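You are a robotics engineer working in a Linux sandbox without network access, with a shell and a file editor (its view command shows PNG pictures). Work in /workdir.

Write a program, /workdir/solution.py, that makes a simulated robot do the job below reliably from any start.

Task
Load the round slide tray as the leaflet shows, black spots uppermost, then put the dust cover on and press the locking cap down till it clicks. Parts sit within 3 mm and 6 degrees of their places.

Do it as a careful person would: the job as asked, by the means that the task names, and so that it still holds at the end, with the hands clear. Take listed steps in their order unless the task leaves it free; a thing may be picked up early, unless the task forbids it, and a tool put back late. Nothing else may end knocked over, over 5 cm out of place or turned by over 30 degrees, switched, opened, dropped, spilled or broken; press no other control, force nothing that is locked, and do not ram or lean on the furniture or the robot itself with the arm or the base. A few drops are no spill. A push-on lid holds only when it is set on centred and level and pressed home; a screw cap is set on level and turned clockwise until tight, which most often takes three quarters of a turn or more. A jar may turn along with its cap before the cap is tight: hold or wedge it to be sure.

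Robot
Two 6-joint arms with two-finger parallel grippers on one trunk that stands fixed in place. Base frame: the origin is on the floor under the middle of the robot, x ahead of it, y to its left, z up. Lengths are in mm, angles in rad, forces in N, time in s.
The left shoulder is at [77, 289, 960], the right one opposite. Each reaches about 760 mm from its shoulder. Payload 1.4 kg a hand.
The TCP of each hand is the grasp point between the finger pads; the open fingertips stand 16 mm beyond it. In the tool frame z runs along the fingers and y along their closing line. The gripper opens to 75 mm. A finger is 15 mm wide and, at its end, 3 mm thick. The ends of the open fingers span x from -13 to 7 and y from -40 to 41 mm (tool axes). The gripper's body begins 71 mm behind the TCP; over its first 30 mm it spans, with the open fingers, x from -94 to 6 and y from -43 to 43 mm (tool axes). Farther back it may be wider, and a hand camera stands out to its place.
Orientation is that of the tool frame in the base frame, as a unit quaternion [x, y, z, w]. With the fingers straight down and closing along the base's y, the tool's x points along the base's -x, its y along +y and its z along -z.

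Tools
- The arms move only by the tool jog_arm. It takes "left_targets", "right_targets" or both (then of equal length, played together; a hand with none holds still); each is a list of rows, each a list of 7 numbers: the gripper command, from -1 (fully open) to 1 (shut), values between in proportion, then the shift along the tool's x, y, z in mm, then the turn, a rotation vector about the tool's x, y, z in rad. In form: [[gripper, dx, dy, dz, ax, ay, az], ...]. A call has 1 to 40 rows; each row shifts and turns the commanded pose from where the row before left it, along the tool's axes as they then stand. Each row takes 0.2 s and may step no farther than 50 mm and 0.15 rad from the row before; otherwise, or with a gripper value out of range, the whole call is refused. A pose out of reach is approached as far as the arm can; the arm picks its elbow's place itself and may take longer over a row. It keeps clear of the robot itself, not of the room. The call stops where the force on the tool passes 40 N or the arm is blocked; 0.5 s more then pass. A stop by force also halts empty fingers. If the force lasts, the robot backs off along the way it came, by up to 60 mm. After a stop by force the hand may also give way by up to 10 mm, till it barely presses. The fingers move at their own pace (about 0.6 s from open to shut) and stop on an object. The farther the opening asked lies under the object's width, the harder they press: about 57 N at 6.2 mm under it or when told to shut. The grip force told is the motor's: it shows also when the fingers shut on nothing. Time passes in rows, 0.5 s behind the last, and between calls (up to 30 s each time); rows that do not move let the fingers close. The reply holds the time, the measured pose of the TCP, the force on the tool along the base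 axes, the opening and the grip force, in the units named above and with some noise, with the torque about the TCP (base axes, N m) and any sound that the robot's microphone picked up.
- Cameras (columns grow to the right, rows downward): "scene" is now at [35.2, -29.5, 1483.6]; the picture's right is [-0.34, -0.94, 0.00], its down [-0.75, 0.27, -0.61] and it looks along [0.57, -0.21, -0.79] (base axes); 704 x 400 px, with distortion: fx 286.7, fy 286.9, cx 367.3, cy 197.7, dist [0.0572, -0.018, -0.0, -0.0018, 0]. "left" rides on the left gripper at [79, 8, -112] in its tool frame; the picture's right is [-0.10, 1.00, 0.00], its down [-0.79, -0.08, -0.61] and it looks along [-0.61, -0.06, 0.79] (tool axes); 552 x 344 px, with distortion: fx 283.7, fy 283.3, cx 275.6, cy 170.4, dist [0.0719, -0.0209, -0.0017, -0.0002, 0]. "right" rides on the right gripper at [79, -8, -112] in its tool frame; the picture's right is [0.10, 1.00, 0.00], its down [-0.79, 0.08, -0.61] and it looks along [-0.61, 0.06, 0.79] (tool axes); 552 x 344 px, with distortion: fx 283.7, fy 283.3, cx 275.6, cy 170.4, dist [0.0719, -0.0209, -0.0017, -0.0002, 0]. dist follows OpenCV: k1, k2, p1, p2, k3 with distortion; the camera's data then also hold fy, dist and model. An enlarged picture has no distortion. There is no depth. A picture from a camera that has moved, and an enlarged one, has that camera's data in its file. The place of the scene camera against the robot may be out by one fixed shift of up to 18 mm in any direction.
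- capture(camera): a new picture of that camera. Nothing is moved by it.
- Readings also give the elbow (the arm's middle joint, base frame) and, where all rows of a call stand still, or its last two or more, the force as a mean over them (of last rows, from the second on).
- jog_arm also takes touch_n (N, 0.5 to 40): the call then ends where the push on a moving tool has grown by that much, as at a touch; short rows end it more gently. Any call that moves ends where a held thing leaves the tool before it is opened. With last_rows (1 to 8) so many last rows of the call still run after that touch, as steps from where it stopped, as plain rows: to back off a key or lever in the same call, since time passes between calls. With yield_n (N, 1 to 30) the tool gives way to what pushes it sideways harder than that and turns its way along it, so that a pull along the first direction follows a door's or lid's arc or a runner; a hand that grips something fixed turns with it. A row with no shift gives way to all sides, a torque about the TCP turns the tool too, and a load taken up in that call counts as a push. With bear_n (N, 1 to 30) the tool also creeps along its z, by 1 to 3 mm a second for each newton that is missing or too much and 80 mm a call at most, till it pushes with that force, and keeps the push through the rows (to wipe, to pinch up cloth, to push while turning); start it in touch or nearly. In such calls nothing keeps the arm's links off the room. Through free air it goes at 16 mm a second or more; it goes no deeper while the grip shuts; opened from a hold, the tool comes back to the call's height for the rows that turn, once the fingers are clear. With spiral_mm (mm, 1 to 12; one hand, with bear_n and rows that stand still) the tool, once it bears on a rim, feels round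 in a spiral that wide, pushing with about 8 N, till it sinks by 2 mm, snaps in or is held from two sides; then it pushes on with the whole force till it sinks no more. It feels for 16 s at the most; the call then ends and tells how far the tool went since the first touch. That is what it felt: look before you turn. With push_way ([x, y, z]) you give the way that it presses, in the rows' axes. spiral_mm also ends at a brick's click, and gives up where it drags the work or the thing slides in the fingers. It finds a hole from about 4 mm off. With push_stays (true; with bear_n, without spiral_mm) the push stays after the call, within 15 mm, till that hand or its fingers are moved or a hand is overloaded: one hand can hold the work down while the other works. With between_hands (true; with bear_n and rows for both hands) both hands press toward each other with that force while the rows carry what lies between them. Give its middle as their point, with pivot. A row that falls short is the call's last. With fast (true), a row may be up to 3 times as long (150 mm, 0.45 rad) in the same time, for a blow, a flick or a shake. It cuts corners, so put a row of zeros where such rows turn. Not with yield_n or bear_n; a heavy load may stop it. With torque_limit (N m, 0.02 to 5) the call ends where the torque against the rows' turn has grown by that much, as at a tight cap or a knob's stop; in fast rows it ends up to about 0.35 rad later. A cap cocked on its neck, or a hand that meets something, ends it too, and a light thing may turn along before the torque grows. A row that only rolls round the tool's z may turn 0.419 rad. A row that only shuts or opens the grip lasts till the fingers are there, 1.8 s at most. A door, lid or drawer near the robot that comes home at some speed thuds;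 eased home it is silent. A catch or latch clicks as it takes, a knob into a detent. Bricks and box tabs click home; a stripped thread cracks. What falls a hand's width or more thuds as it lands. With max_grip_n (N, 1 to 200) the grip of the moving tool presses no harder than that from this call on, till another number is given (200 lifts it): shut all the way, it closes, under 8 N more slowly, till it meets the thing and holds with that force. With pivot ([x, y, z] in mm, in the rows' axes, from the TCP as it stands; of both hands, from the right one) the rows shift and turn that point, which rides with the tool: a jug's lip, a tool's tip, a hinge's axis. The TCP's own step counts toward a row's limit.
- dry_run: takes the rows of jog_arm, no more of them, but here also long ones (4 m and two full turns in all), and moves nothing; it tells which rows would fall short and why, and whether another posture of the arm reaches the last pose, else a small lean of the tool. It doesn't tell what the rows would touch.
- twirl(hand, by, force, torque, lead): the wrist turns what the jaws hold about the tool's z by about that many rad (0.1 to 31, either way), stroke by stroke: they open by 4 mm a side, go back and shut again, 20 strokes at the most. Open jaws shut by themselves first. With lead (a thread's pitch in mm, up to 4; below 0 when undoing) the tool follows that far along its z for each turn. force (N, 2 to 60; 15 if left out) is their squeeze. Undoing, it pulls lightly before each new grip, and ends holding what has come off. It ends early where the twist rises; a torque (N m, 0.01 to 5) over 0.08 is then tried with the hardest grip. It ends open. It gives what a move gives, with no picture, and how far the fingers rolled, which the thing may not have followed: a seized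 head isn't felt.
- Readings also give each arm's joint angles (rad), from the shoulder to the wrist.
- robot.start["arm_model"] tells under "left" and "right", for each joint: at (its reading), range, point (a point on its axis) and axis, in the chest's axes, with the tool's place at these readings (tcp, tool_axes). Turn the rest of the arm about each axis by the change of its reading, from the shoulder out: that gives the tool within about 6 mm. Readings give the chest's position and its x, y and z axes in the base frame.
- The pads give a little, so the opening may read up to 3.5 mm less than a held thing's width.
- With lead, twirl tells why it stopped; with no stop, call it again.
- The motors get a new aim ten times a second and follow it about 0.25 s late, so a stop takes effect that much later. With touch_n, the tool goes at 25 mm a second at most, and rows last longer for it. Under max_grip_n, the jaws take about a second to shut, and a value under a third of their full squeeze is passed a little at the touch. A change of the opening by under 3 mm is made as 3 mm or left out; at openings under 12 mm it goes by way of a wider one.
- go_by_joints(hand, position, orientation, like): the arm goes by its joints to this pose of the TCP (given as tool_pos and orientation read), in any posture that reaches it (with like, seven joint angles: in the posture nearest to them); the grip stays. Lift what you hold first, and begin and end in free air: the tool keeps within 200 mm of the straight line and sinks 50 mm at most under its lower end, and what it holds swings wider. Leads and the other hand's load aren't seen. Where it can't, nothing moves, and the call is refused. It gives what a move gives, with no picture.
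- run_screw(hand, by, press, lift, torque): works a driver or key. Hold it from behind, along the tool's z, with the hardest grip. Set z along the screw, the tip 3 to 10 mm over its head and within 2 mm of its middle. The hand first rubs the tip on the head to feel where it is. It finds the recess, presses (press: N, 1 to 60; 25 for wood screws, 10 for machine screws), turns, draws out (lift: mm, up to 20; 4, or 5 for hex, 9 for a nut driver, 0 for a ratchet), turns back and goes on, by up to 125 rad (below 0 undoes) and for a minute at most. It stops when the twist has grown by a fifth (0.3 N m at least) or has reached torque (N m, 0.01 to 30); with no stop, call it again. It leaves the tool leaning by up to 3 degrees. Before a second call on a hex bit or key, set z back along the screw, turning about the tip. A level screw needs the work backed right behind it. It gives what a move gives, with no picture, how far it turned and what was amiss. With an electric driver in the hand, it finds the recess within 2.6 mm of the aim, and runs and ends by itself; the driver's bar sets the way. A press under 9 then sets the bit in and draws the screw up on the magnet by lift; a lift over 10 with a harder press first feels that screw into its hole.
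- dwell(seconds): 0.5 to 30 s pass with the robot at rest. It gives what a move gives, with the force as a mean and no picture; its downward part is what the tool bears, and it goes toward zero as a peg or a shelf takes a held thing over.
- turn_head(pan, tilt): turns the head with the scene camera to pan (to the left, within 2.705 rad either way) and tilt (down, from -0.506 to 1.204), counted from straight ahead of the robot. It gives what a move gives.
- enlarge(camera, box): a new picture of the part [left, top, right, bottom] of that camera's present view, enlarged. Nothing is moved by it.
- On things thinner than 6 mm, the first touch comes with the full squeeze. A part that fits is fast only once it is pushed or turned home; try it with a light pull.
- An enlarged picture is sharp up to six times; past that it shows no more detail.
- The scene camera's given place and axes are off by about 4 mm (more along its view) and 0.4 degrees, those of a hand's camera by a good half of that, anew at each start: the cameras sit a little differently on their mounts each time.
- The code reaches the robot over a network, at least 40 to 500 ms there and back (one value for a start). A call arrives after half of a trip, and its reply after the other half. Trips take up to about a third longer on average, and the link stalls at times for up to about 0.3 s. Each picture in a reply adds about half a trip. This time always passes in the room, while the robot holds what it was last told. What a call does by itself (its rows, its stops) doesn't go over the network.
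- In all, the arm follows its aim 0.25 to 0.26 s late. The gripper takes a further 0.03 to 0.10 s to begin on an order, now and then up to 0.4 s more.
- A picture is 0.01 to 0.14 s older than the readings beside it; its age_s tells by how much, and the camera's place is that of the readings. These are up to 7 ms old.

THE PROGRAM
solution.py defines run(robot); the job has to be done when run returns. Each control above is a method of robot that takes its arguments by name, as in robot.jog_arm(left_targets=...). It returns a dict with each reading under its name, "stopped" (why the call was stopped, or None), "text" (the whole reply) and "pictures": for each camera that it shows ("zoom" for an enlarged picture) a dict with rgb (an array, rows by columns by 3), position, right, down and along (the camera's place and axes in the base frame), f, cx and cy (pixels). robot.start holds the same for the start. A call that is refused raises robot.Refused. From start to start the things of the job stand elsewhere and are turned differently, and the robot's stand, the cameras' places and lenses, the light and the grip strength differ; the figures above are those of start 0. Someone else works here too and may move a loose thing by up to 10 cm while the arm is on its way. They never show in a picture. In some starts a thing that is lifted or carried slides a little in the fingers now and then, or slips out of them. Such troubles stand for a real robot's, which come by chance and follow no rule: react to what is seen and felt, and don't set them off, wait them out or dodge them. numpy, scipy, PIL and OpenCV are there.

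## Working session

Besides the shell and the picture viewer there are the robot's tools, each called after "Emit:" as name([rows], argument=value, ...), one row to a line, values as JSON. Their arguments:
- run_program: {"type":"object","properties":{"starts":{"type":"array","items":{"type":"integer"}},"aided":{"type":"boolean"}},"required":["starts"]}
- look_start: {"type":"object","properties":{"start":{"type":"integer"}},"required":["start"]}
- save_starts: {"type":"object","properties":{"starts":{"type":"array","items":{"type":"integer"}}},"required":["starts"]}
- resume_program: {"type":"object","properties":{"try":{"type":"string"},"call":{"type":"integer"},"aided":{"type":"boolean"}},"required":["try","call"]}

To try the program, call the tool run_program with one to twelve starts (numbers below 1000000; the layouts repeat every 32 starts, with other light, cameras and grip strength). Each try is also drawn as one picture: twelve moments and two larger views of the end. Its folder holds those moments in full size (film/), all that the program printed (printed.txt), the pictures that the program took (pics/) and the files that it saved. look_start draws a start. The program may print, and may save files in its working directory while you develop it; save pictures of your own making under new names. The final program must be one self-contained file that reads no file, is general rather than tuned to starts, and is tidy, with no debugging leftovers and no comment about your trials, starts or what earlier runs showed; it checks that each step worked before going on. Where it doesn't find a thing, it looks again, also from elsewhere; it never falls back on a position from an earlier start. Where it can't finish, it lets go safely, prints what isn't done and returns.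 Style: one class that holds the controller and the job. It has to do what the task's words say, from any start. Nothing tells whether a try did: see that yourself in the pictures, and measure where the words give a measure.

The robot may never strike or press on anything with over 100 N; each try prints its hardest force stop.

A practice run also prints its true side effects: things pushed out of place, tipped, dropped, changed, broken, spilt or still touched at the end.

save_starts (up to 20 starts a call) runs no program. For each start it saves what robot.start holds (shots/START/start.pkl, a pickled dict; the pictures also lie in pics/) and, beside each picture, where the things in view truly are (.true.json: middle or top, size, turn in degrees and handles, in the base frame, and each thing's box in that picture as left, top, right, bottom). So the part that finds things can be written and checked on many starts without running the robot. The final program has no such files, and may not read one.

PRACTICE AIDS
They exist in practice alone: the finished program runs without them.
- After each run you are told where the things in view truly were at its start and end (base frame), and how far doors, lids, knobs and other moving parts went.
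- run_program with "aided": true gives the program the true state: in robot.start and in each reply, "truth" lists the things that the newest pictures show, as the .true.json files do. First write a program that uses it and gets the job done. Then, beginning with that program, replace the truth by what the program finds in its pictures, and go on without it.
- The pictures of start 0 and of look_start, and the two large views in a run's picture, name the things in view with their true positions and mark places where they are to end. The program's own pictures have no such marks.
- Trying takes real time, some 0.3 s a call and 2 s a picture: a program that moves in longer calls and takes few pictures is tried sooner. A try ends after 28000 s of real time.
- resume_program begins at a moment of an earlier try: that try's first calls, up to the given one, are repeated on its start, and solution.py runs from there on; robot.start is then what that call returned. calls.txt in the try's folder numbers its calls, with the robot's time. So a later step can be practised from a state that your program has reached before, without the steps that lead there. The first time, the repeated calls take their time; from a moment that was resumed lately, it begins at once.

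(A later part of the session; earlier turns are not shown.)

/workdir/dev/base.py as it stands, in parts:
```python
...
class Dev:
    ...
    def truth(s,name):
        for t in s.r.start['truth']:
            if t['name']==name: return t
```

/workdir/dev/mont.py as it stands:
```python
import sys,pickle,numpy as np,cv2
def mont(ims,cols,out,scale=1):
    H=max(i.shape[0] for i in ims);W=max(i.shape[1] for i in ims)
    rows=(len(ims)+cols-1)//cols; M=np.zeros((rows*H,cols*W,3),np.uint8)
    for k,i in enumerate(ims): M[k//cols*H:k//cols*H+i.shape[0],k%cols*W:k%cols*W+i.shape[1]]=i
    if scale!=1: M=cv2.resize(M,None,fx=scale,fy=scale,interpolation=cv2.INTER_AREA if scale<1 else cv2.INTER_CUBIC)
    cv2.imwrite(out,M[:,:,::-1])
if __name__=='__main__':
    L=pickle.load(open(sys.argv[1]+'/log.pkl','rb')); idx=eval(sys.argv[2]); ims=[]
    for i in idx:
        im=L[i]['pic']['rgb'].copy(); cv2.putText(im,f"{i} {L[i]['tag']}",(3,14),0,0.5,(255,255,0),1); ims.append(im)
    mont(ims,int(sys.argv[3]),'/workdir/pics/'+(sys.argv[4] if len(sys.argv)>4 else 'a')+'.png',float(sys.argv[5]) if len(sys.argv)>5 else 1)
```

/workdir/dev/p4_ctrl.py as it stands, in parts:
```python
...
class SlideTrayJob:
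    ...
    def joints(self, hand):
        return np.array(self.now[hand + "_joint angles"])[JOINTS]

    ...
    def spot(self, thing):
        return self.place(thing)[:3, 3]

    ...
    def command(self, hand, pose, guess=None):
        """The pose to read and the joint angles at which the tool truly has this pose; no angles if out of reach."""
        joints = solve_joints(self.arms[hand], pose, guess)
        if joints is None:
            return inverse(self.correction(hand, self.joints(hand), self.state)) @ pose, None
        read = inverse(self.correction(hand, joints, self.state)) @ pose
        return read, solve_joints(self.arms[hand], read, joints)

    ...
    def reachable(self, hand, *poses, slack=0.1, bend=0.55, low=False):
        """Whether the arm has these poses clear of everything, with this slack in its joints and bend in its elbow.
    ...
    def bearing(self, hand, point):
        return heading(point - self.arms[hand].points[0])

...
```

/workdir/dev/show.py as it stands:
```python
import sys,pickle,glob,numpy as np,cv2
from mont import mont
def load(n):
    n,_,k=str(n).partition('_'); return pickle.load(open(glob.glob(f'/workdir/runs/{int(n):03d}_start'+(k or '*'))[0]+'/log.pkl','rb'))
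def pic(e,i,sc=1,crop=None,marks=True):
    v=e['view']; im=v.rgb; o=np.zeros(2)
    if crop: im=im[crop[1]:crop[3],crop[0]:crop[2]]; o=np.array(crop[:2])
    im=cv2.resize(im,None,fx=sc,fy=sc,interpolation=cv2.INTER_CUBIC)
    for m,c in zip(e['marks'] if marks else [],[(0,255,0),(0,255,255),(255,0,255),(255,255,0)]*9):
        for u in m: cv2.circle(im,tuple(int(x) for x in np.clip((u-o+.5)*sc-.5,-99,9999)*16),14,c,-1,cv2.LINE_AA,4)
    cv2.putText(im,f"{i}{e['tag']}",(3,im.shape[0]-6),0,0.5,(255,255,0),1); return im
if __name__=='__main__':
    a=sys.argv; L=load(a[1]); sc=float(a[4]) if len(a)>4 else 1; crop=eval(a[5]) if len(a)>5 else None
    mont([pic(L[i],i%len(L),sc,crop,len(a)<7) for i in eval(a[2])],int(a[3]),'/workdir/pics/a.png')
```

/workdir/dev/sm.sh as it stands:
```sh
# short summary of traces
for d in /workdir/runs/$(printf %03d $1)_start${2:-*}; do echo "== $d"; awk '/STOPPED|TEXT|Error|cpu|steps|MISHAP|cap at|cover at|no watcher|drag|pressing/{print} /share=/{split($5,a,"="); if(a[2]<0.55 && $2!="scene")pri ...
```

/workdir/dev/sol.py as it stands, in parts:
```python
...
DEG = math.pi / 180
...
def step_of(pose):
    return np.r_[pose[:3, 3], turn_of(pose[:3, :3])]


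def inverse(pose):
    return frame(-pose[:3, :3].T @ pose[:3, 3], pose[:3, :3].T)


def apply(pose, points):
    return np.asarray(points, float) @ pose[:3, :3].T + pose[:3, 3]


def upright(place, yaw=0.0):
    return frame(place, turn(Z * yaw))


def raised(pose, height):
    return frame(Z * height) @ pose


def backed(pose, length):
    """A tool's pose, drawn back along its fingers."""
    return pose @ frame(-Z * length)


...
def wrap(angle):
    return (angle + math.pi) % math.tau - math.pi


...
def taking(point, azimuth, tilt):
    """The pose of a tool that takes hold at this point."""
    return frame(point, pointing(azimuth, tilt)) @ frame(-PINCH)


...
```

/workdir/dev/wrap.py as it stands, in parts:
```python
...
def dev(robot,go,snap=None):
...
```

Emit:
run_program(starts=[15,1,6,0])

```text
start 15: the program ran to its end; ended at 583 s after 415 calls; force stops 0; side effects: type leaflet was pushed out of place; picture: runs/029_start15/film.png
truly, at the start (base frame, mm): round slide tray middle [430.0, -194.0, 784.0], turned -112.0 degrees; blue slide middle [519.0, 61.0, 771.0], turned -153.0 degrees; yellow slide middle [615.0, 111.0, 771.0], turned -153.0 degrees; red slide middle [455.0, 28.0, 771.0], turned -153.0 degrees; white slide middle [678.0, 144.0, 771.0], turned -153.0 degrees; green slide middle [583.0, 95.0, 771.0], turned -153.0 degrees; orange slide middle [487.0, 45.0, 771.0], turned -153.0 degrees; purple slide middle [646.0, 128.0, 771.0], turned -153.0 degrees; pink slide middle [551.0, 78.0, 771.0], turned -153.0 degrees; dust cover middle [184.0, -435.0, 757.0], turned -61.0 degrees; locking cap middle [249.0, -286.0, 750.0], turned 90.0 degrees; type leaflet middle [468.0, -503.0, 873.0], turned 45.0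 degrees; slide sorter middle [567.0, 86.0, 751.0], turned -153.0 degrees
truly, at the end (base frame, mm): round slide tray middle [426.0, -190.0, 784.0], turned 67.0 degrees; blue slide middle [479.0, -212.0, 771.0], turned 67.0 degrees; yellow slide middle [460.0, -235.0, 771.0], turned 37.0 degrees; red slide middle [433.0, -246.0, 771.0], turned 7.0 degrees; white slide middle [405.0, -242.0, 771.0], turned -23.0 degrees; green slide middle [381.0, -224.0, 771.0], turned -53.0 degrees; orange slide middle [370.0, -197.0, 771.0], turned -83.0 degrees; purple slide middle [373.0, -168.0, 771.0], turned -113.0 degrees; pink slide middle [393.0, -145.0, 771.0], turned -143.0 degrees; dust cover middle [184.0, -435.0, 757.0], turned -61.0 degrees; locking cap middle [249.0, -286.0, 750.0], turned 90.0 degrees; type leaflet middle [380.0, -651.0, 873.0], turned 42.0 degrees

start 1: the program ran to its end; ended at 641 s after 383 calls; force stops 0; side effects: none; picture: runs/029_start1/film.png
truly, at the start (base frame, mm): round slide tray middle [574.0, -101.0, 784.0], turned 41.0 degrees; blue slide middle [369.0, 0.0, 771.0], turned -66.0 degrees; yellow slide middle [325.0, 98.0, 771.0], turned -66.0 degrees; red slide middle [398.0, -66.0, 771.0], turned -66.0 degrees; white slide middle [296.0, 164.0, 771.0], turned -66.0 degrees; green slide middle [340.0, 66.0, 771.0], turned -66.0 degrees; orange slide middle [384.0, -33.0, 771.0], turned -66.0 degrees; purple slide middle [310.0, 131.0, 771.0], turned -66.0 degrees; pink slide middle [354.0, 33.0, 771.0], turned -66.0 degrees; dust cover middle [757.0, -277.0, 757.0], turned -42.0 degrees; locking cap middle [484.0, -193.0, 750.0], turned 30.0 degrees; slide sorter middle [347.0, 49.0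, 751.0], turned -66.0 degrees; slide leaflet middle [534.0, 285.0, 873.0], turned -49.0 degrees
truly, at the end (base frame, mm): round slide tray middle [558.0, -113.0, 784.0], turned 135.0 degrees; blue slide middle [598.0, -72.0, 771.0], turned 135.0 degrees; yellow slide middle [613.0, -98.0, 771.0], turned 105.0 degrees; red slide middle [613.0, -127.0, 771.0], turned 75.0 degrees; white slide middle [598.0, -153.0, 771.0], turned 45.0 degrees; green slide middle [573.0, -168.0, 771.0], turned 15.0 degrees; orange slide middle [544.0, -168.0, 771.0], turned -15.0 degrees; purple slide middle [518.0, -154.0, 771.0], turned -45.0 degrees; pink slide middle [503.0, -128.0, 771.0], turned -74.0 degrees; dust cover middle [559.0, -113.0, 799.0], turned -20.0 degrees; locking cap middle [558.0, -113.0, 827.0], turned 5.0 degrees; blue ticket pad middle [136.0, 532.0, 758.0], turned -45.0 degrees; box leaflet middle [149.0, 750.0, 873.0], turned 135.0 degrees; ribbed board middle [14.0, 530.0, 747.0], turned -45.0 degrees; slide leaflet middle [534.0, 285.0, 873.0], turned -49.0 degrees

start 6: the program ran to its end; ended at 618 s after 404 calls; force stops 0; side effects: none; picture: runs/029_start6/film.png
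truly, at the start (base frame, mm): round slide tray middle [620.0, -76.0, 784.0], turned -60.0 degrees; blue slide middle [453.0, 91.0, 771.0], turned -50.0 degrees; yellow slide middle [383.0, 174.0, 771.0], turned -50.0 degrees; red slide middle [499.0, 36.0, 771.0], turned -50.0 degrees; white slide middle [336.0, 229.0, 771.0], turned -50.0 degrees; green slide middle [406.0, 146.0, 771.0], turned -50.0 degrees; orange slide middle [476.0, 64.0, 771.0], turned -50.0 degrees; purple slide middle [360.0, 201.0, 771.0], turned -50.0 degrees; pink slide middle [429.0, 119.0, 771.0], turned -50.0 degrees; dust cover middle [795.0, -302.0, 757.0], turned 2.0 degrees; locking cap middle [538.0, -207.0, 750.0], turned -89.0 degrees; slide sorter middle [418.0, 133.0, 751.0], turned -50.0 degrees; slide leaflet middle [555.0, 335.0, 873.0], turned -42.0 degrees
truly, at the end (base frame, mm): round slide tray middle [624.0, -128.0, 784.0], turned 152.0 degrees; blue slide middle [651.0, -78.0, 771.0], turned 152.0 degrees; yellow slide middle [672.0, -98.0, 771.0], turned 122.0 degrees; red slide middle [681.0, -126.0, 771.0], turned 92.0 degrees; white slide middle [674.0, -154.0, 771.0], turned 62.0 degrees; green slide middle [654.0, -176.0, 771.0], turned 32.0 degrees; orange slide middle [626.0, -185.0, 771.0], turned 2.0 degrees; purple slide middle [597.0, -178.0, 771.0], turned -28.0 degrees; pink slide middle [575.0, -158.0, 771.0], turned -58.0 degrees; dust cover middle [624.0, -128.0, 799.0], turned 41.0 degrees; locking cap middle [538.0, -207.0, 750.0], turned -89.0 degrees; blue ticket pad middle [136.0, 532.0, 758.0], turned -45.0 degrees; box leaflet middle [149.0, 750.0, 873.0], turned 135.0 degrees; ribbed board middle [14.0, 530.0, 747.0], turned -45.0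 degrees; yellow ticket pad middle [-107.0, 529.0, 758.0], turned -45.0 degrees

start 0: the program ran to its end; ended at 723 s after 397 calls; force stops 0; side effects: none; picture: runs/029_start0/film.png
truly, at the start (base frame, mm): round slide tray middle [635.0, -96.0, 784.0], turned -56.0 degrees; blue slide middle [429.0, 7.0, 771.0], turned -60.0 degrees; yellow slide middle [375.0, 101.0, 771.0], turned -60.0 degrees; red slide middle [465.0, -55.0, 771.0], turned -60.0 degrees; white slide middle [339.0, 163.0, 771.0], turned -60.0 degrees; green slide middle [393.0, 69.0, 771.0], turned -60.0 degrees; orange slide middle [447.0, -24.0, 771.0], turned -60.0 degrees; purple slide middle [357.0, 132.0, 771.0], turned -60.0 degrees; pink slide middle [411.0, 38.0, 771.0], turned -60.0 degrees; dust cover middle [799.0, -282.0, 757.0], turned 28.0 degrees; locking cap middle [533.0, -191.0, 750.0], turned 95.0 degrees; slide sorter middle [402.0, 54.0, 751.0], turned -60.0 degrees; slide leaflet middle [570.0, 330.0, 873.0], turned -51.0 degrees
truly, at the end (base frame, mm): round slide tray middle [634.0, -133.0, 784.0], turned 117.0 degrees; blue slide middle [685.0, -107.0, 771.0], turned 117.0 degrees; yellow slide middle [692.0, -136.0, 771.0], turned 87.0 degrees; red slide middle [682.0, -163.0, 771.0], turned 57.0 degrees; white slide middle [660.0, -183.0, 771.0], turned 27.0 degrees; green slide middle [631.0, -190.0, 771.0], turned -3.0 degrees; orange slide middle [603.0, -181.0, 771.0], turned -33.0 degrees; purple slide middle [583.0, -159.0, 771.0], turned -63.0 degrees; pink slide middle [578.0, -130.0, 771.0], turned -93.0 degrees; dust cover middle [635.0, -133.0, 799.0], turned 47.0 degrees; locking cap middle [634.0, -133.0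, 827.0], turned 98.0 degrees; blue ticket pad middle [206.0, 532.0, 758.0], turned -45.0 degrees; front cover middle [145.0, 470.0, 756.0], turned -45.0 degrees; ribbed board middle [85.0, 530.0, 747.0], turned -45.0 degrees; box leaflet middle [220.0, 750.0, 873.0], turned 135.0 degrees
```

```bash
cd /workdir/dev; sh sm.sh 29; tail -30 ../runs/029_start15/trace.txt | cut -c1-200;  tail -22 ../runs/029_start6/trace.txt | cut -c1-200
```

```text
== /workdir/runs/029_start0
[80] t=147.6 entered [0.1 0.4 9.1]
[309] t=563.0 drag right 66 5 [-93.5 -57.9  -0. ]
[314] t=573.8 dragging [-3.4 -0.4 37.3] [ 0.   1.4  0.6 -0.1  1.6 -0. ]
[315] t=578.8 dragging [-96.7 -55.3  36.2] 37.9
[321] t=589.1 dragged [-91.8 -53.4  -0. ]
#91 right cover n=23 share=0.37 [ 1.3 -0.3 -0.9] [-0.2 -0.5 -0. ]
[348] t=633.9 cover at [-0.1 -0.3 -0.3] [-0.   0.1 -0. ]
[369] t=675.5 entered [1.4 1.  9.6]
[373] t=682.4 entered [ 1.  -0.3  9.1]
[382] t=693.9 entered [ 0.8 -0.   8.1]
[395] t=710.6 cap at [ 0.2  0.  -1.1] [0.4 0.7 0. ]
cpu 37.142555325000004 clock 722.9 calls 397 pics 107
== /workdir/runs/029_start1
#17 right tray n=96 share=0.30 [-1.4  2.   0.8] [ 0.2 -0.1 -4.5]
[46] t=86.7 MISHAP the tray is not where it was
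[306] t=507.4 drag right 55 0 [-105.4  -31.6   -0. ]
[311] t=515.9 dragging [ 1.   0.6 30. ] [ 0.   1.2  0.9 -0.   1.6 -0.1]
[312] t=520.9 dragging [-102.8  -30.    31.1] 40.8
[318] t=530.4 dragged [-101.   -29.6   -0. ]
#96 right cover n=27 share=0.50 [ 0.   0.1 -0.5] [-0.2  0.   0. ]
[345] t=572.3 cover at [ 0.7 -0.4 -0.2] [-0.1  0.2  0. ]
[366] t=610.8 entered [0.2 0.5 8.4]
[379] t=626.2 cap at [-0.3  0.3 -1. ] [-0.2  1.1 -0. ]
cpu 33.083191869 clock 640.4 calls 383 pics 110
== /workdir/runs/029_start15
#79 right pink n=31 share=0.53 [-0.2  0.  -1.2] [0.  0.5 0. ]
   TEXT 287 right hand out of reach, approached as far as the arm can: row 25 (row 25: the arm would meet the robot's body; short by 4.0 mm and 0.0 rad)
[288] t=453.2 MISHAP the cover must be taken in another way
   TEXT 295 right hand out of reach, approached as far as the arm can: row 1 (row 1: the arm would meet the robot's body; short by 16.0 mm and 0.035 rad)
   TEXT 297 right hand out of reach, approached as far as the arm can: row 1 (row 1: the arm would meet the robot's body; short by 8.0 mm and 0.0 rad)
   TEXT 298 right hand out of reach, approached as far as the arm can: row 1 (row 1: the arm would meet the robot's body; short by 10.0 mm and 0.035 rad)
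   TEXT 299 right hand out of reach, approached as far as the arm can: row 1 (row 1: the arm would meet the robot's body; short by 7.0 mm and 0.035 rad)
   TEXT 300 right hand out of reach, approached as far as the arm can: row 1 (row 1: the arm would meet the robot's body; short by 3.0 mm and 0.035 rad)
   TEXT 301 right hand out of reach, approached as far as the arm can: row 1 (row 1: the arm would meet the robot's body; short by 3.0 mm and 0.035 rad)
   TEXT 302 right hand out of reach, approached as far as the arm can: row 1 (row 1: the arm would meet the robot's body; short by 3.0 mm and 0.035 rad)
[303] t=464.7 MISHAP the right hand missed the cover
   TEXT 307 right hand out of reach, approached as far as the arm can: row 8 (row 8: joint 4 at its end (1 is at the shoulder); short by 16.0 mm and 0.035 rad)
   TEXT 316 right hand out of reach, approached as far as the arm can: row 3 (row 3: the arm would meet the robot's body; short by 4.0 mm and 0.0 rad)
[322] t=492.3 MISHAP the right hand missed the cover
   TEXT 328 right hand out of reach, approached as far as the arm can: row 4 (row 4: joint 4 at its end (1 is at the shoulder); short by 6.0 mm and 0.035 rad)
   TEXT 347 right hand out of reach, approached as far as the arm can: row 7 (row 7: joint 6 at its end (1 is at the shoulder); short by 7.0 mm and 0.035 rad)
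   TEXT 349 right hand out of reach, approached as far as the arm can: row 2 (row 2: joint 6 at its end (1 is at the shoulder); short by 8.0 mm and 0.017 rad)
   TEXT 351 right hand out of reach, approached as far as the arm can: row 2 (row 2: joint 6 at its end (1 is at the shoulder); short by 10.0 mm and 0.0 rad)
[357] t=526.6 MISHAP the right hand missed the cover
   TEXT 361 right hand out of reach, approached as far as the arm can: row 8 (row 8: the arm can't take that pose from this posture; short by 13.0 mm and 0.017 rad)
   TEXT 361 the right forearm leant on something, up to 7 N
#138 left cover n=14 share=0.15 [14.8 -1.5 -0.6] [0.  0.1 0. ]
#138 left cover n=19 share=0.20 [17.6 14.2 -0.6] [0.1 0.  0.1]
#138 left cover n=20 share=0.22 [55.6  4.3 -0.4] [0.1 0.  0.1]
#139 left cover n=33 share=0.38 [ 3.3 15.9  0.8] [-0.2 -0.2  0.1]
#139 left cover n=35 share=0.40 [-9.1  2.3  1.6] [-0.4 -0.1  0.1]
#139 left cover n=22 share=0.26 [-31.7   7.2  -0.6] [ 0.2  0.  -0.2]
#140 left cover n=33 share=0.38 [ 1.  14.8  1.3] [-0.3 -0.1  0.2]
#140 left cover n=23 share=0.26 [-25.8  10.2  -0.7] [ 0.2  0.  -0. ]
#140 left cover n=33 share=0.38 [-36.9  -7.2   1.2] [-0.3 -0.1  0.1]
#141 left cover n=23 share=0.26 [-30.6  11.1   0.2] [-0.1  0.2 -0. ]
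#141 left cover n=32 share=0.36 [-37.1  -5.7   1.7] [-0.4 -0.1  0.3]
#141 left cover n=30 share=0.34 [-73.    2.1   1.5] [-0.4 -0.1  0.1]
#142 left cover n=10 share=0.11 [22.5 -6.8  0.1] [-0.  0.  0.]
#142 left cover n=12 share=0.17 [ -8.5 -14.9  -0. ] [ 0. -0. -0.]
#142 left cover n=10 share=0.11 [60.2 -5.  -0.1] [0.1 0.  0.1]
   TEXT 395 right hand out of reach, approached as far as the arm can: row 2 (row 2: the arm can't take that pose from this posture; short by 9.0 mm and 0.017 rad)
   TEXT 395 the right wrist leant on something, up to 7 N
   TEXT 398 right hand out of reach, approached as far as the arm can: row 9 (row 9: joint 6 at its end (1 is at the shoulder); short by 19.0 mm and 0.105 rad)
   TEXT 398 the right forearm leant on something, up to 13 N
#148 right cover n=0 share=0.00 [0. 0. 0.] [0. 0. 0.]
   TEXT 401 right hand out of reach, approached as far as the arm can: row 2 (row 2: joint 6 at its end (1 is at the shoulder); short by 4.0 mm and 0.035 rad)
   TEXT 401 the right forearm leant on something, up to 14 N
   TEXT 404 right hand out of reach, approached as far as the arm can: row 4 (row 4: joint 6 at its end (1 is at the shoulder); short by 3.0 mm and 0.052 rad)
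   TEXT 404 the right forearm leant on something, up to 17 N
[404] t=573.1 MISHAP GAVE UP the cover was not found
   TEXT 408 the right forearm leant on something, up to 14 N
   TEXT 409 right hand out of reach, approached as far as the arm can: row 2 (row 2: joint 6 at its end (1 is at the shoulder); short by 4.0 mm and 0.017 rad)
   TEXT 409 the right forearm leant on something, up to 14 N
   TEXT 410 the right forearm leant on something, up to 13 N
   TEXT 411 the right forearm leant on something, up to 14 N
   TEXT 412 the right forearm leant on something, up to 14 N
cpu 40.768023298 clock 582.6 calls 415 pics 157
== /workdir/runs/029_start6
[300] t=475.7 drag right 66 0 [-106.3  -28.2   -0. ]
[306] t=485.3 MISHAP the right hand missed the cover
[318] t=503.0 drag right 66 0 [-106.3  -28.1   -0. ]
[323] t=511.9 dragging [ 1.2 -0.5 37.9] [-0.   1.5  0.6 -0.1  1.5  0. ]
[324] t=516.7 dragging [-104.5  -26.2   37.4] 37.8
[330] t=525.9 dragged [-96.4 -24.6  -0. ]
#97 right cover n=23 share=0.35 [ 0.6 -0.1 -2.1] [-0.2  0.1 -0. ]
#99 right cover n=29 share=0.45 [ 0.2 -0.6 -1.4] [ 0.1  0.1 -0. ]
#101 right cover n=24 share=0.40 [ 0.2 -3.8 -9.4] [-5.2 -2.  -0. ]
[355] t=563.1 MISHAP the cover is not where it was
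#115 left cover n=11 share=0.11 [14.6 -3.7  0.5] [ 0. -0. -0.]
#115 left cover n=8 share=0.15 [-43.5  75.7  -0.5] [0.1 0.1 0.1]
#116 left cover n=13 share=0.14 [ 14.  -39.4   0.1] [-0.  0.  0.]
#116 left cover n=7 share=0.10 [-18.4  -5.8  -0.1] [ 0.  0. -0.]
#116 left cover n=6 share=0.11 [-22.7  -5.5  -0.2] [ 0.1  0.  -0. ]
#117 left cover n=9 share=0.13 [-4.9 -5.2 -0.4] [ 0.1  0.  -0. ]
#117 left cover n=9 share=0.14 [-28.4 -56.8   0.3] [-0. -0. -0.]
#117 left cover n=8 share=0.21 [-46.8 -28.1   0.1] [-0.  0. -0.]
#118 left cover n=11 share=0.12 [37.6 10.6  0.4] [ 0. -0.  0.]
#118 left cover n=9 share=0.09 [57.4 33.2  0.6] [ 0. -0.  0.]
#118 left cover n=12 share=0.14 [ 26.1 -61.7   0.4] [-0.  -0.  -0.1]
#120 left cover n=30 share=0.32 [11.  -6.3  2.1] [-0.2 -0.1 -0. ]
#120 left cover n=31 share=0.33 [-19.4  31.8  -2.5] [-0.   0.3  0. ]
#120 left cover n=27 share=0.30 [-105.4   46.9   -6.2] [ 0.1  0.4 -0.1]
#121 left cover n=8 share=0.12 [-49.2 -26.9  -0.8] [ 0.   0.1 -0. ]
#121 left cover n=7 share=0.07 [ -1.6 -19.2   0.2] [-0. -0. -0.]
#121 left cover n=0 share=0.00 [-1.6  0.7 -0. ] [-0.  0.  0.]
#122 left cover n=39 share=0.41 [ 62.  -77.4   7.8] [-0.7 -0.6 -0.1]
#122 left cover n=43 share=0.46 [  93.1 -103.6    8.9] [-0.6 -0.8 -0.1]
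#122 left cover n=10 share=0.11 [11.9 -2.  -0.8] [0.1 0.1 0. ]
#124 right cover n=22 share=0.23 [-10.6   1.   -0.6] [-0.   0.1  0. ]
#124 right cover n=28 share=0.30 [-42.4 -18.4  -0.2] [-0.1 -0.  -0. ]
#124 right cover n=19 share=0.20 [-30.6  21.6  -0.5] [0.  0.1 0. ]
#125 right cover n=12 share=0.13 [ 48.1 -18.4   0.4] [-0.  -0.  -0.1]
#125 right cover n=9 share=0.13 [-17.9  11.5   0.2] [ 0.  -0.1  0. ]
#125 right cover n=11 share=0.12 [75.4  5.2  0.8] [-0.  -0.1 -0. ]
#127 right cover n=9 share=0.09 [31.1 83.6  1.8] [ 0.1 -0.1  0. ]
#127 right cover n=8 share=0.08 [68.4 87.1  2.3] [ 0.1 -0.2  0. ]
#127 right cover n=12 share=0.13 [60.  68.7  2.6] [ 0.1 -0.2  0. ]
#128 right cover n=9 share=0.09 [31.6 83.7  2.3] [ 0.  -0.2  0.1]
#128 right cover n=8 share=0.08 [67.  87.3  2.7] [ 0.1 -0.3  0. ]
#128 right cover n=12 share=0.13 [60.2 69.7  2.5] [ 0.1 -0.2  0. ]
#129 right cover n=6 share=0.08 [-2.  -0.3  0.3] [ 0. -0. -0.]
#129 right cover n=19 share=0.40 [-53.4  58.9  -1.4] [0.1 0.1 0.1]
#129 right cover n=8 share=0.11 [-26.3 -10.8  -0.7] [ 0.  0. -0.]
#130 right cover n=7 share=0.09 [-1.  1. -0.] [0. 0. 0.]
#130 right cover n=9 share=0.10 [ -2.1 -18.8  -0.2] [ 0.  0. -0.]
#130 right cover n=20 share=0.39 [-51.7  58.8  -1.3] [0.1 0.1 0.1]
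#131 right cover n=9 share=0.13 [-39.  -11.1  -0.3] [ 0.   0.1 -0. ]
#131 right cover n=8 share=0.09 [-74.1 -51.   -0.9] [-0.   0.1 -0. ]
#131 right cover n=8 share=0.09 [-34.7  14.8   0.1] [0.1 0.  0. ]
[398] t=616.9 MISHAP GAVE UP the cover was not found
cpu 42.504078035999996 clock 616.9 calls 404 pics 138
   TEXT 395 the right wrist leant on something, up to 7 N
[397] t=566.9 out of sight cover
[397] t=566.9 out of sight cover
[397] t=566.9 out of sight cover
   TEXT 398 right hand out of reach, approached as far as the arm can: row 9 (row 9: joint 6 at its end (1 is at the shoulder); short by 19.0 mm and 0.105 rad)
   TEXT 398 the right forearm leant on something, up to 13 N
#148 right cover n=0 share=0.00 [0. 0. 0.] [0. 0. 0.]
[400] t=569.8 out of sight cover
[400] t=569.8 out of sight cover
   TEXT 401 right hand out of reach, approached as far as the arm can: row 2 (row 2: joint 6 at its end (1 is at the shoulder); short by 4.0 mm and 0.035 rad)
   TEXT 401 the right forearm leant on something, up to 14 N
[403] t=571.2 out of sight cover
[403] t=571.2 out of sight cover
[403] t=571.2 out of sight cover
   TEXT 404 right hand out of reach, approached as far as the arm can: row 4 (row 4: joint 6 at its end (1 is at the shoulder); short by 3.0 mm and 0.052 rad)
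   TEXT 404 the right forearm leant on something, up to 17 N
[404] t=573.1 MISHAP GAVE UP the cover was not found
[404] t=573.1 MARK mishap
Gave up: the cover was not found.
   TEXT 408 the right forearm leant on something, up to 14 N
   TEXT 409 right hand out of reach, approached as far as the arm can: row 2 (row 2: joint 6 at its end (1 is at the shoulder); short by 4.0 mm and 0.017 rad)
   TEXT 409 the right forearm leant on something, up to 14 N
   TEXT 410 the right forearm leant on something, up to 13 N
   TEXT 411 the right forearm leant on something, up to 14 N
   TEXT 412 the right forearm leant on something, up to 14 N
Not done: putting the cover on, locking the cap.
left off [-0.   0.   0.2  0.2  1.6  0.8] gain% [ 0.  -0.3 -0.1  0.   0.7 -0.2] foot [ 1.9 -2.7  0.1] mount [ 1.3 -0.3  2.1] [-0.   0.2  0.2]
right off [0.2 0.  0.1 1.1 0.8 1.1] gain% [ 0.4 -0.   0.3  0.   0.3 -0.2] foot [7.4 0.5 0.6] mount [ 0.  -2.4 -3.1] [ 0.  -0.1 -0.1]
scene [2.1 7.7 2.7] table [-0.7]
cpu 40.768023298 clock 582.6 calls 415 pics 157
#127 right cover n=8 share=0.08 [68.4 87.1  2.3] [ 0.1 -0.2  0. ]
#127 right cover n=12 share=0.13 [60.  68.7  2.6] [ 0.1 -0.2  0. ]
#128 right cover n=9 share=0.09 [31.6 83.7  2.3] [ 0.  -0.2  0.1]
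#128 right cover n=8 share=0.08 [67.  87.3  2.7] [ 0.1 -0.3  0. ]
#128 right cover n=12 share=0.13 [60.2 69.7  2.5] [ 0.1 -0.2  0. ]
#129 right cover n=6 share=0.08 [-2.  -0.3  0.3] [ 0. -0. -0.]
#129 right cover n=19 share=0.40 [-53.4  58.9  -1.4] [0.1 0.1 0.1]
#129 right cover n=8 share=0.11 [-26.3 -10.8  -0.7] [ 0.  0. -0.]
#130 right cover n=7 share=0.09 [-1.  1. -0.] [0. 0. 0.]
#130 right cover n=9 share=0.10 [ -2.1 -18.8  -0.2] [ 0.  0. -0.]
#130 right cover n=20 share=0.39 [-51.7  58.8  -1.3] [0.1 0.1 0.1]
#131 right cover n=9 share=0.13 [-39.  -11.1  -0.3] [ 0.   0.1 -0. ]
#131 right cover n=8 share=0.09 [-74.1 -51.   -0.9] [-0.   0.1 -0. ]
#131 right cover n=8 share=0.09 [-34.7  14.8   0.1] [0.1 0.  0. ]
[398] t=616.9 MISHAP GAVE UP the cover was not found
[398] t=616.9 MARK mishap
Gave up: the cover was not found.
Not done: locking the cap.
left off [-1.3 -0.2  0.  -0.8 -2.3 -0.9] gain% [-0.1  0.2  0.3  0.3  0.1 -0.2] foot [-0.5 -1.6 -0.4] mount [ 1.  -0.3  1.8] [0.  0.2 0.1]
right off [ 1.1 -0.4 -0.1 -0.8  2.  -0.5] gain% [-0.2  0.5  0.5  0.5 -0.3 -0.3] foot [ 3.  -2.7  0. ] mount [ 1.8 -1.1 -1.3] [-0.1 -0.2 -0.2]
scene [ 7.3 -8.3  0.3] table [0.4]
cpu 42.504078035999996 clock 616.9 calls 404 pics 138
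```

View /workdir/runs/029_start15/film.png

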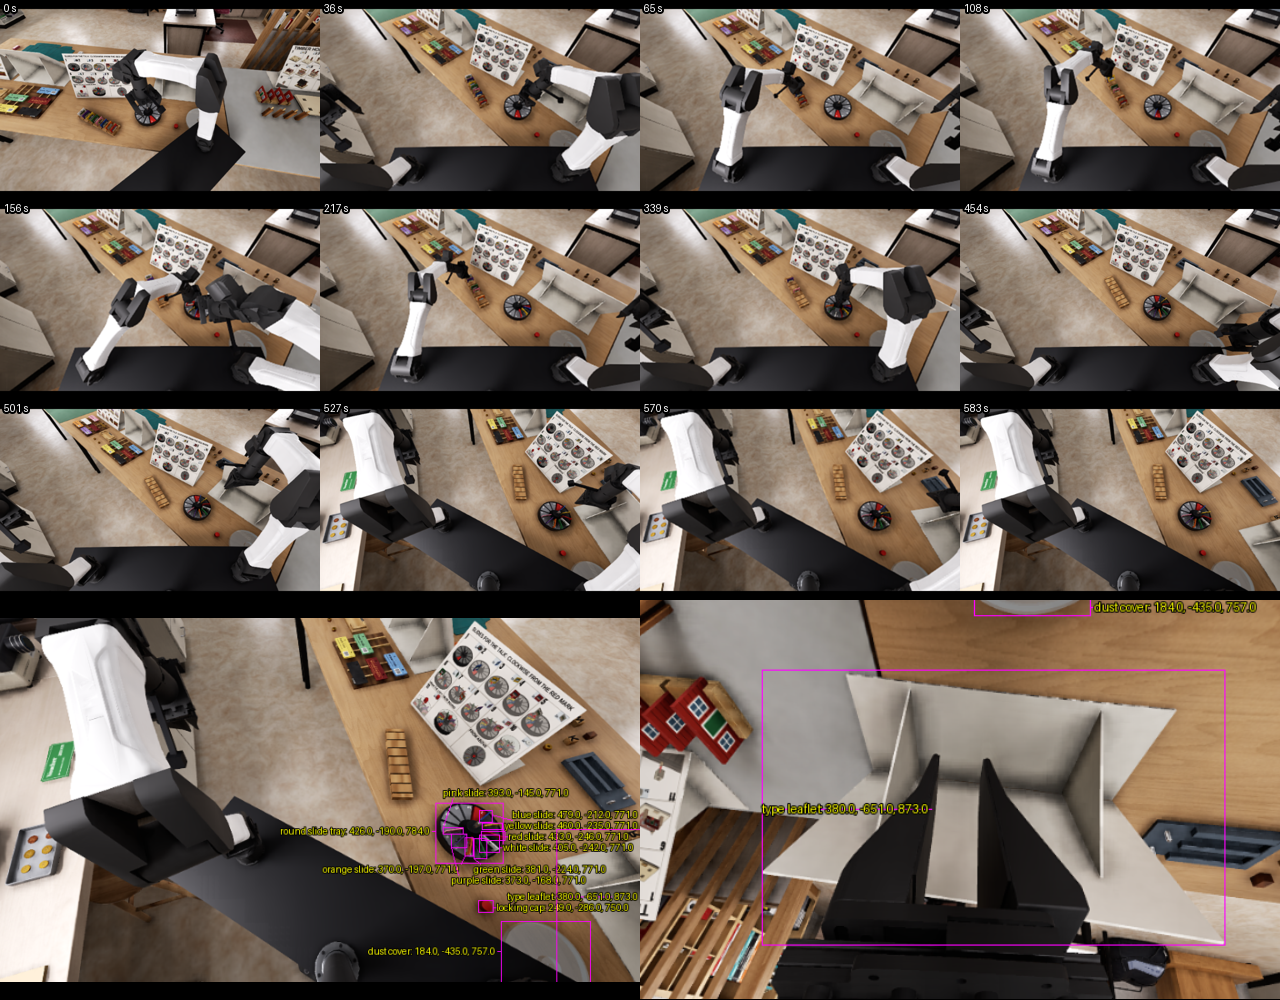

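```bash
cd /workdir/dev; sed -n '/MARK cover/,/^\[36[0-9]\]/p' ../runs/029_start15/trace.txt | grep -v "share=0.[0-4]\|out of sight" | cut -c1-200 | head -90; python3 - <<'E'
from show import *
import numpy as np
np.set_printoptions(precision=2,suppress=True,linewidth=200)
L=load('29_15')
for i in range(86,len(L)):
    e=L[i]
    if e['tag'].startswith(' r') or 'mish' in e['tag']: print(i,e['tag'][:20],e['now']['clock'],np.round(e['now']['right_tool_pos']),np.array(e['now']['right_joint angles']))
print(L[0]['snap']['arms']['right'])
E
```

```text
[284] t=439.5 MARK cover
[284] t=439.5 plan cover right 5.0
   TEXT 287 right hand out of reach, approached as far as the arm can: row 25 (row 25: the arm would meet the robot's body; short by 4.0 mm and 0.0 rad)
#84 right cover n=34 share=0.57 [-5.7 -7.4  0.6] [-0.1  0.1  4.9]
    surprise 0 21
[288] t=453.2 MISHAP the cover must be taken in another way
[288] t=453.2 MARK mishap
Mishap: the cover must be taken in another way.
[291] t=453.2 MARK cover
[291] t=453.2 plan cover right 5.0
#88 right cover n=38 share=0.64 [-0.4  1.2  1.3] [-0.1  0.1 -0.4]
   TEXT 295 right hand out of reach, approached as far as the arm can: row 1 (row 1: the arm would meet the robot's body; short by 16.0 mm and 0.035 rad)
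#89 right cover n=39 share=0.67 [-0.2  0.3  0.6] [-0.1  0.1 -3.6]
   TEXT 297 right hand out of reach, approached as far as the arm can: row 1 (row 1: the arm would meet the robot's body; short by 8.0 mm and 0.0 rad)
    settle 22 [  0.1  -1.7 -75.9] [ 0.2 -5.   0.4]
   TEXT 298 right hand out of reach, approached as far as the arm can: row 1 (row 1: the arm would meet the robot's body; short by 10.0 mm and 0.035 rad)
    settle 8 [  1.4  -1.7 -89.7] [ 0.2 -5.   0.4]
   TEXT 299 right hand out of reach, approached as far as the arm can: row 1 (row 1: the arm would meet the robot's body; short by 7.0 mm and 0.035 rad)
    settle 0 [  2.1  -1.7 -97.7] [ 0.2 -5.   0.4]
   TEXT 300 right hand out of reach, approached as far as the arm can: row 1 (row 1: the arm would meet the robot's body; short by 3.0 mm and 0.035 rad)
    settle 0 [  2.1  -1.7 -97.7] [ 0.2 -5.   0.4]
   TEXT 301 right hand out of reach, approached as far as the arm can: row 1 (row 1: the arm would meet the robot's body; short by 3.0 mm and 0.035 rad)
    settle 0 [  2.2  -1.7 -97.7] [ 0.2 -5.   0.4]
   TEXT 302 right hand out of reach, approached as far as the arm can: row 1 (row 1: the arm would meet the robot's body; short by 3.0 mm and 0.035 rad)
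    settle 0 [  2.2  -1.7 -97.7] [ 0.2 -5.   0.4]
[303] t=464.7 gripped cover 0.0
[303] t=464.7 MISHAP the right hand missed the cover
[303] t=464.7 MARK mishap
Mishap: the right hand missed the cover.
[306] t=464.7 find cover
   TEXT 307 right hand out of reach, approached as far as the arm can: row 8 (row 8: joint 4 at its end (1 is at the shoulder); short by 16.0 mm and 0.035 rad)
#94 scene cover n=55 share=0.57 [-6.7 -3.3  0.2] [-0.  0. -0.]
[310] t=468.4 MARK cover
[310] t=468.4 plan cover right 5.0
   TEXT 316 right hand out of reach, approached as far as the arm can: row 3 (row 3: the arm would meet the robot's body; short by 4.0 mm and 0.0 rad)
    settle 22 [174.2 -74.8 -59.4] [-15.1 -50.5 -52.1]
    settle 8 [180.3 -69.9 -58.3] [ -3.7 -12.5 -13.7]
    settle 0 [191.2 -66.6 -58.4] [-0.4 -3.  -3.6]
    settle 0 [197.4 -61.6 -55.2] [ 0.5 -0.7 -0.7]
    settle 0 [202.5 -53.9 -50.8] [ 0.1 -0.4  0.1]
    settle 0 [208.9 -46.5 -46.2] [ 0.2 -0.1  0.2]
[322] t=492.3 gripped cover 0.0
[322] t=492.3 MISHAP the right hand missed the cover
[322] t=492.3 MARK mishap
Mishap: the right hand missed the cover.
[327] t=498.9 find cover
   TEXT 328 right hand out of reach, approached as far as the arm can: row 4 (row 4: joint 4 at its end (1 is at the shoulder); short by 6.0 mm and 0.035 rad)
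#113 scene cover n=39 share=0.65 [-8.1 -5.6  0. ] [-0.  0. -0.]
[345] t=511.1 MARK cover
[345] t=511.1 plan cover right 5.0
   TEXT 347 right hand out of reach, approached as far as the arm can: row 7 (row 7: joint 6 at its end (1 is at the shoulder); short by 7.0 mm and 0.035 rad)
   TEXT 349 right hand out of reach, approached as far as the arm can: row 2 (row 2: joint 6 at its end (1 is at the shoulder); short by 8.0 mm and 0.017 rad)
   TEXT 351 right hand out of reach, approached as far as the arm can: row 2 (row 2: joint 6 at its end (1 is at the shoulder); short by 10.0 mm and 0.0 rad)
    settle 22 [ 186.2 -335.1 -133. ] [ -7.6 -30.2 -35. ]
    settle 8 [ 192.4 -329.4 -129.6] [-1.7 -7.8 -9.1]
    settle 0 [ 198.8 -322.9 -122.3] [-0.4 -2.  -2.1]
    settle 0 [ 200.3 -314.6 -115.1] [-0.3 -0.3 -0.5]
    settle 0 [ 203.3 -307.5 -108.9] [-0.3 -0.3 -0.2]
    settle 0 [ 204.3 -299.8 -102.6] [-0.1  0.1  0.2]
[357] t=526.6 gripped cover 0.0
[357] t=526.6 MISHAP the right hand missed the cover
[357] t=526.6 MARK mishap
Mishap: the right hand missed the cover.
[360] t=526.6 find cover
86  r 453.2 [ 186. -434.  878.] [-0.97 -0.14  0.    2.37  0.89  1.55  0.6 ]
88  r cover 456.8 [ 182. -441.  877.] [-1.05 -0.15  0.    2.39  0.89  1.55  0.83]
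89  r cover 458.0 [ 182. -441.  877.] [-1.05 -0.15  0.    2.39  0.89  1.55  0.83]
91  r 464.7 [ 181. -441.  877.] [-1.05 -0.16  0.    2.39  0.89  1.55  0.83]
95  r 474.6 [ 247. -309.  892.] [-0.9   0.13  0.    2.52  1.07  0.87  1.45]
96  r 479.4 [ 257. -285.  872.] [-0.72  0.1   0.    2.58  0.91  0.87  1.67]
98  r 492.3 [ 237. -223.  825.] [ 0.25 -0.15  0.    2.62  0.69  1.64  1.83]
114  r 515.0 [ 505. -252.  939.] [-0.13  0.59  0.    1.36  1.21  1.13  2.05]
115  r 516.2 [ 521. -260.  943.] [-0.15  0.65  0.    1.24  1.26  1.11  2.05]
117  r 526.6 [ 486. -234.  882.] [0.08 0.64 0.   1.36 1.14 1.64 1.66]
145  r 566.9 [ 642. -325.  879.] [-0.18  1.29  0.    0.27  1.34  1.35  1.65]
146  r 566.9 [ 642. -325.  879.] [-0.18  1.29  0.    0.27  1.34  1.35  1.65]
147  r 569.8 [ 618. -377.  875.] [-0.27  0.85  0.    1.16  0.81  1.36  2.05]
148  r cover 569.8 [ 618. -377.  875.] [-0.27  0.85  0.    1.16  0.81  1.36  2.05]
149  r 571.2 [ 619. -378.  876.] [-0.27  0.84  0.    1.17  0.79  1.36  2.05]
150  r 571.2 [ 619. -378.  876.] [-0.27  0.84  0.    1.17  0.79  1.36  2.05]
152  r 573.1 [ 615. -383.  877.] [-0.28  0.83  0.    1.19  0.78  1.34  2.05]
155  r 582.6 [ 194. -487. 1025.] [-0.86 -0.27  0.    1.87  1.22  1.69 -0.02]
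namespace(at=array([0.48, 0.17, 1.57, 1.41, 1.57, 0.48]), limits=array([[-2.58,  3.02],
       [-1.54,  2.06],
       [ 0.03,  3.05],
       [-1.54,  1.54],
       [ 0.03,  3.11],
       [-2.06,  2.06]]), points=array([[  60. , -300. ,  919.1],
       [  77.7, -290.8,  960. ],
       [ 117.1, -270.4, 1220.2],
       [ 340.5, -154.7, 1239.4],
       [ 375.6, -136.5, 1165.4],
       [ 340.5, -154.6, 1130.1]]), axes=array([[ 0.  ,  0.  ,  1.  ],
       [-0.46,  0.89,  0.  ],
       [-0.46,  0.89,  0.  ],
       [-0.46,  0.89,  0.  ],
       [-0.89, -0.46, -0.  ],
       [-0.  ,  0.  , -1.  ]]), tool=array([[  -1. ,    0. ,   -0. ,  296.4],
       [   0. ,    1. ,    0. , -154. ],
       [   0. ,    0. ,   -1. ,  999.1],
       [   0. ,    0. ,    0. ,    1. ]]))
```

```bash
cd /workdir/dev; cat > t27.py <<'E'
import pickle,numpy as np
from sol import *
np.set_printoptions(precision=0,suppress=True,linewidth=200)
seen={}
for n in range(16):
    d=f'/workdir/runs/{12 if n<8 else 13:03d}_start{n}'
    tr,start=pickle.load(open(d+'/truth.pkl','rb'))
    if 'slide leaflet' not in tr: print(n,'no leaflet',list(tr)); continue
    l=tr['slide leaflet']; F=upright(l['centre'],l['yaw']*DEG); B=inverse(F)
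    print(n,'foot',apply(B,[60,300,0])[:2],apply(B,[60,-300,0])[:2],*[f"{k.split()[-1]} {apply(B,tr[k]['centre'])[:2]}" for k in ('round slide tray','slide sorter','dust cover','locking cap') if k in tr], 'rackyaw',round(wrap((tr['slide sorter']['yaw']-l['yaw'])*DEG)/DEG))
    for k,t in tr.items():
        if 'slide' not in k or 'leaflet' in k: seen.setdefault(k,[]).append((n,apply(B,t['centre']),round(wrap((t['yaw']-l['yaw'])*DEG)/DEG),t.get('size')))
for k,v in seen.items():
    if k in('dust cover','locking cap'): continue
    print(k,len(v),*v[:3])
E
python3 t27.py
```

```text
0 foot [-298. -415.] [ 169. -793.] tray [ 372. -218.] sorter [ 109. -304.] cover [ 620. -207.] cap [ 382. -357.] rackyaw -9
1 foot [-322. -348.] [ 131. -742.] tray [ 318. -223.] sorter [  55. -296.] cover [ 570. -200.] cap [ 328. -351.] rackyaw -17
2 no leaflet ['round slide tray', 'blue slide', 'yellow slide', 'red slide', 'white slide', 'green slide', 'orange slide', 'purple slide', 'pink slide', 'dust cover', 'locking cap', 'black divider', 'slide sorter', 'front cover']
3 no leaflet ['round slide tray', 'blue slide', 'yellow slide', 'red slide', 'white slide', 'green slide', 'orange slide', 'purple slide', 'pink slide', 'dust cover', 'locking cap', 'black divider', 'front cover', 'ribbed board', 'yellow ticket pad', 'blue ticket pad']
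4 no leaflet ['round slide tray', 'blue slide', 'yellow slide', 'red slide', 'white slide', 'green slide', 'orange slide', 'purple slide', 'pink slide', 'dust cover', 'locking cap', 'black divider', 'front cover', 'ribbed board', 'yellow ticket pad']
5 no leaflet ['round slide tray', 'blue slide', 'yellow slide', 'red slide', 'white slide', 'green slide', 'orange slide', 'purple slide', 'pink slide', 'dust cover', 'locking cap', 'black divider', 'front cover', 'yellow ticket pad', 'ribbed board', 'slide sorter']
6 foot [-344. -357.] [  57. -803.] tray [ 323. -262.] sorter [  33. -242.] cover [ 605. -313.] cap [ 350. -414.] rackyaw -8
7 no leaflet ['round slide tray', 'blue slide', 'yellow slide', 'red slide', 'white slide', 'green slide', 'orange slide', 'purple slide', 'pink slide', 'dust cover', 'locking cap', 'black divider', 'front cover', 'ribbed board', 'yellow ticket pad', 'slide sorter']
8 no leaflet ['round slide tray', 'blue slide', 'yellow slide', 'red slide', 'white slide', 'green slide', 'orange slide', 'purple slide', 'pink slide', 'dust cover', 'locking cap', 'black divider', 'slide sorter', 'front cover', 'yellow ticket pad', 'ribbed board']
9 no leaflet ['round slide tray', 'blue slide', 'yellow slide', 'red slide', 'white slide', 'green slide', 'orange slide', 'purple slide', 'pink slide', 'dust cover', 'locking cap', 'black divider', 'front cover', 'yellow ticket pad', 'slide sorter', 'ribbed board']
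10 no leaflet ['round slide tray', 'blue slide', 'yellow slide', 'red slide', 'white slide', 'green slide', 'orange slide', 'purple slide', 'pink slide', 'dust cover', 'locking cap', 'black divider', 'front cover', 'slide sorter']
11 no leaflet ['round slide tray', 'blue slide', 'yellow slide', 'red slide', 'white slide', 'green slide', 'orange slide', 'purple slide', 'pink slide', 'dust cover', 'locking cap', 'black divider', 'front cover', 'yellow ticket pad', 'ribbed board', 'slide sorter']
12 no leaflet ['round slide tray', 'blue slide', 'yellow slide', 'red slide', 'white slide', 'green slide', 'orange slide', 'purple slide', 'pink slide', 'dust cover', 'locking cap', 'black divider', 'front cover', 'ribbed board', 'yellow ticket pad', 'slide sorter']
13 no leaflet ['round slide tray', 'blue slide', 'yellow slide', 'red slide', 'white slide', 'green slide', 'orange slide', 'purple slide', 'pink slide', 'dust cover', 'locking cap', 'black divider', 'front cover', 'ribbed board', 'yellow ticket pad', 'blue ticket pad', 'slide sorter']
14 no leaflet ['round slide tray', 'blue slide', 'yellow slide', 'red slide', 'white slide', 'green slide', 'orange slide', 'purple slide', 'pink slide', 'dust cover', 'locking cap', 'black divider', 'front cover', 'slide sorter', 'ribbed board', 'yellow ticket pad']
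15 no leaflet ['round slide tray', 'blue slide', 'yellow slide', 'red slide', 'white slide', 'green slide', 'orange slide', 'purple slide', 'pink slide', 'dust cover', 'locking cap', 'type leaflet', 'slide sorter']
blue ticket pad 3 (0, array([-386., -156., -115.]), 6, [140.0, 52.0, 6.0]) (1, array([-448., -138., -115.]), 4, [140.0, 52.0, 6.0]) (6, array([-443., -134., -115.]), -3, [140.0, 52.0, 6.0])
front cover 1 (0, array([-376., -242., -117.]), 6, [140.0, 52.0, 3.0])
ribbed board 3 (0, array([-461., -251., -126.]), 6, [320.0, 250.0, 15.0]) (1, array([-526., -232., -126.]), 4, [320.0, 250.0, 15.0]) (6, array([-533., -217., -126.]), -3, [320.0, 250.0, 15.0])
box leaflet 3 (0, array([-547.,   -8.,    0.]), -174, [420.0, 193.0, 265.0]) (1, array([-604.,   15.,    0.]), -176, [420.0, 193.0, 265.0]) (6, array([-579.,   37.,    0.]), 177, [420.0, 193.0, 265.0])
slide leaflet 3 (0, array([-0.,  0.,  0.]), 0, [420.0, 193.0, 265.0]) (1, array([0., 0., 0.]), 0, [420.0, 193.0, 265.0]) (6, array([0., 0., 0.]), 0, [420.0, 193.0, 265.0])
```

```bash
cd /workdir; cat > solution.py <<'E'
import sys; sys.path.insert(0,'/workdir/dev')
from wrap import *
def go(j):
    hand='right'; spot=j.spot('cover'); print(spot, j.joints(hand))
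    first=True
    for tilt in (-40,-30,-20,-10,0,10,20,30):
        for swing in range(-120,121,20):
            pose=taking(spot+Z*28.5,j.bearing(hand,spot)+swing*DEG,tilt*DEG)
            read,q=j.command(hand,pose)
            if q is None or np.r_[q-j.arms[hand].limits[:,0],j.arms[hand].limits[:,1]-q].min()<0.03: continue
            rows=[];a=j.aim[hand]
            for p in (raised(backed(read,50),120),backed(read,50),read):
                rows.append([0.0,*step_of(inverse(a)@p)]); a=p
            r=j.robot.r.dry_run(right_targets=np.round(rows,5).tolist())
            if first: print(r); first=False
            print(tilt,swing,np.round(q,2).tolist(),j.reachable(hand,pose),r['text'].replace('\n',' | ')[:260])
def run(robot): dev(robot,go,'/workdir/runs/029_start15/snap_284_cover.pkl')
E
```

```text
(no output)
```

Emit:
resume_program(try="runs/029_start15", call=284)

```text
start 15: the program ran to its end; ended at 450 s after 100 calls; force stops 0; side effects: none; picture: runs/030_start15/film.png
truly, at the start (base frame, mm): round slide tray middle [430.0, -194.0, 784.0], turned -112.0 degrees; blue slide middle [519.0, 61.0, 771.0], turned -153.0 degrees; yellow slide middle [615.0, 111.0, 771.0], turned -153.0 degrees; red slide middle [455.0, 28.0, 771.0], turned -153.0 degrees; white slide middle [678.0, 144.0, 771.0], turned -153.0 degrees; green slide middle [583.0, 95.0, 771.0], turned -153.0 degrees; orange slide middle [487.0, 45.0, 771.0], turned -153.0 degrees; purple slide middle [646.0, 128.0, 771.0], turned -153.0 degrees; pink slide middle [551.0, 78.0, 771.0], turned -153.0 degrees; dust cover middle [184.0, -435.0, 757.0], turned -61.0 degrees; locking cap middle [249.0, -286.0, 750.0], turned 90.0 degrees; type leaflet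 middle [468.0, -503.0, 873.0], turned 45.0 degrees; slide sorter middle [567.0, 86.0, 751.0], turned -153.0 degrees
truly, at the end (base frame, mm): round slide tray middle [426.0, -190.0, 784.0], turned 67.0 degrees; blue slide middle [479.0, -212.0, 771.0], turned 67.0 degrees; yellow slide middle [460.0, -235.0, 771.0], turned 37.0 degrees; red slide middle [433.0, -246.0, 771.0], turned 7.0 degrees; white slide middle [405.0, -242.0, 771.0], turned -23.0 degrees; green slide middle [381.0, -224.0, 771.0], turned -53.0 degrees; orange slide middle [370.0, -197.0, 771.0], turned -83.0 degrees; purple slide middle [373.0, -168.0, 771.0], turned -113.0 degrees; pink slide middle [393.0, -145.0, 771.0], turned -143.0 degrees; dust cover middle [184.0, -435.0, 757.0], turned -61.0 degrees; locking cap middle [249.0, -286.0, 750.0], turned 90.0 degrees; slide sorter middle [565.0, 85.0, 751.0], turned -152.0 degrees; type leaflet middle [468.0, -503.0, 873.0], turned 45.0 degrees; slide leaflet middle [813.0, -76.0, 873.0], turned -126.0 degrees
```

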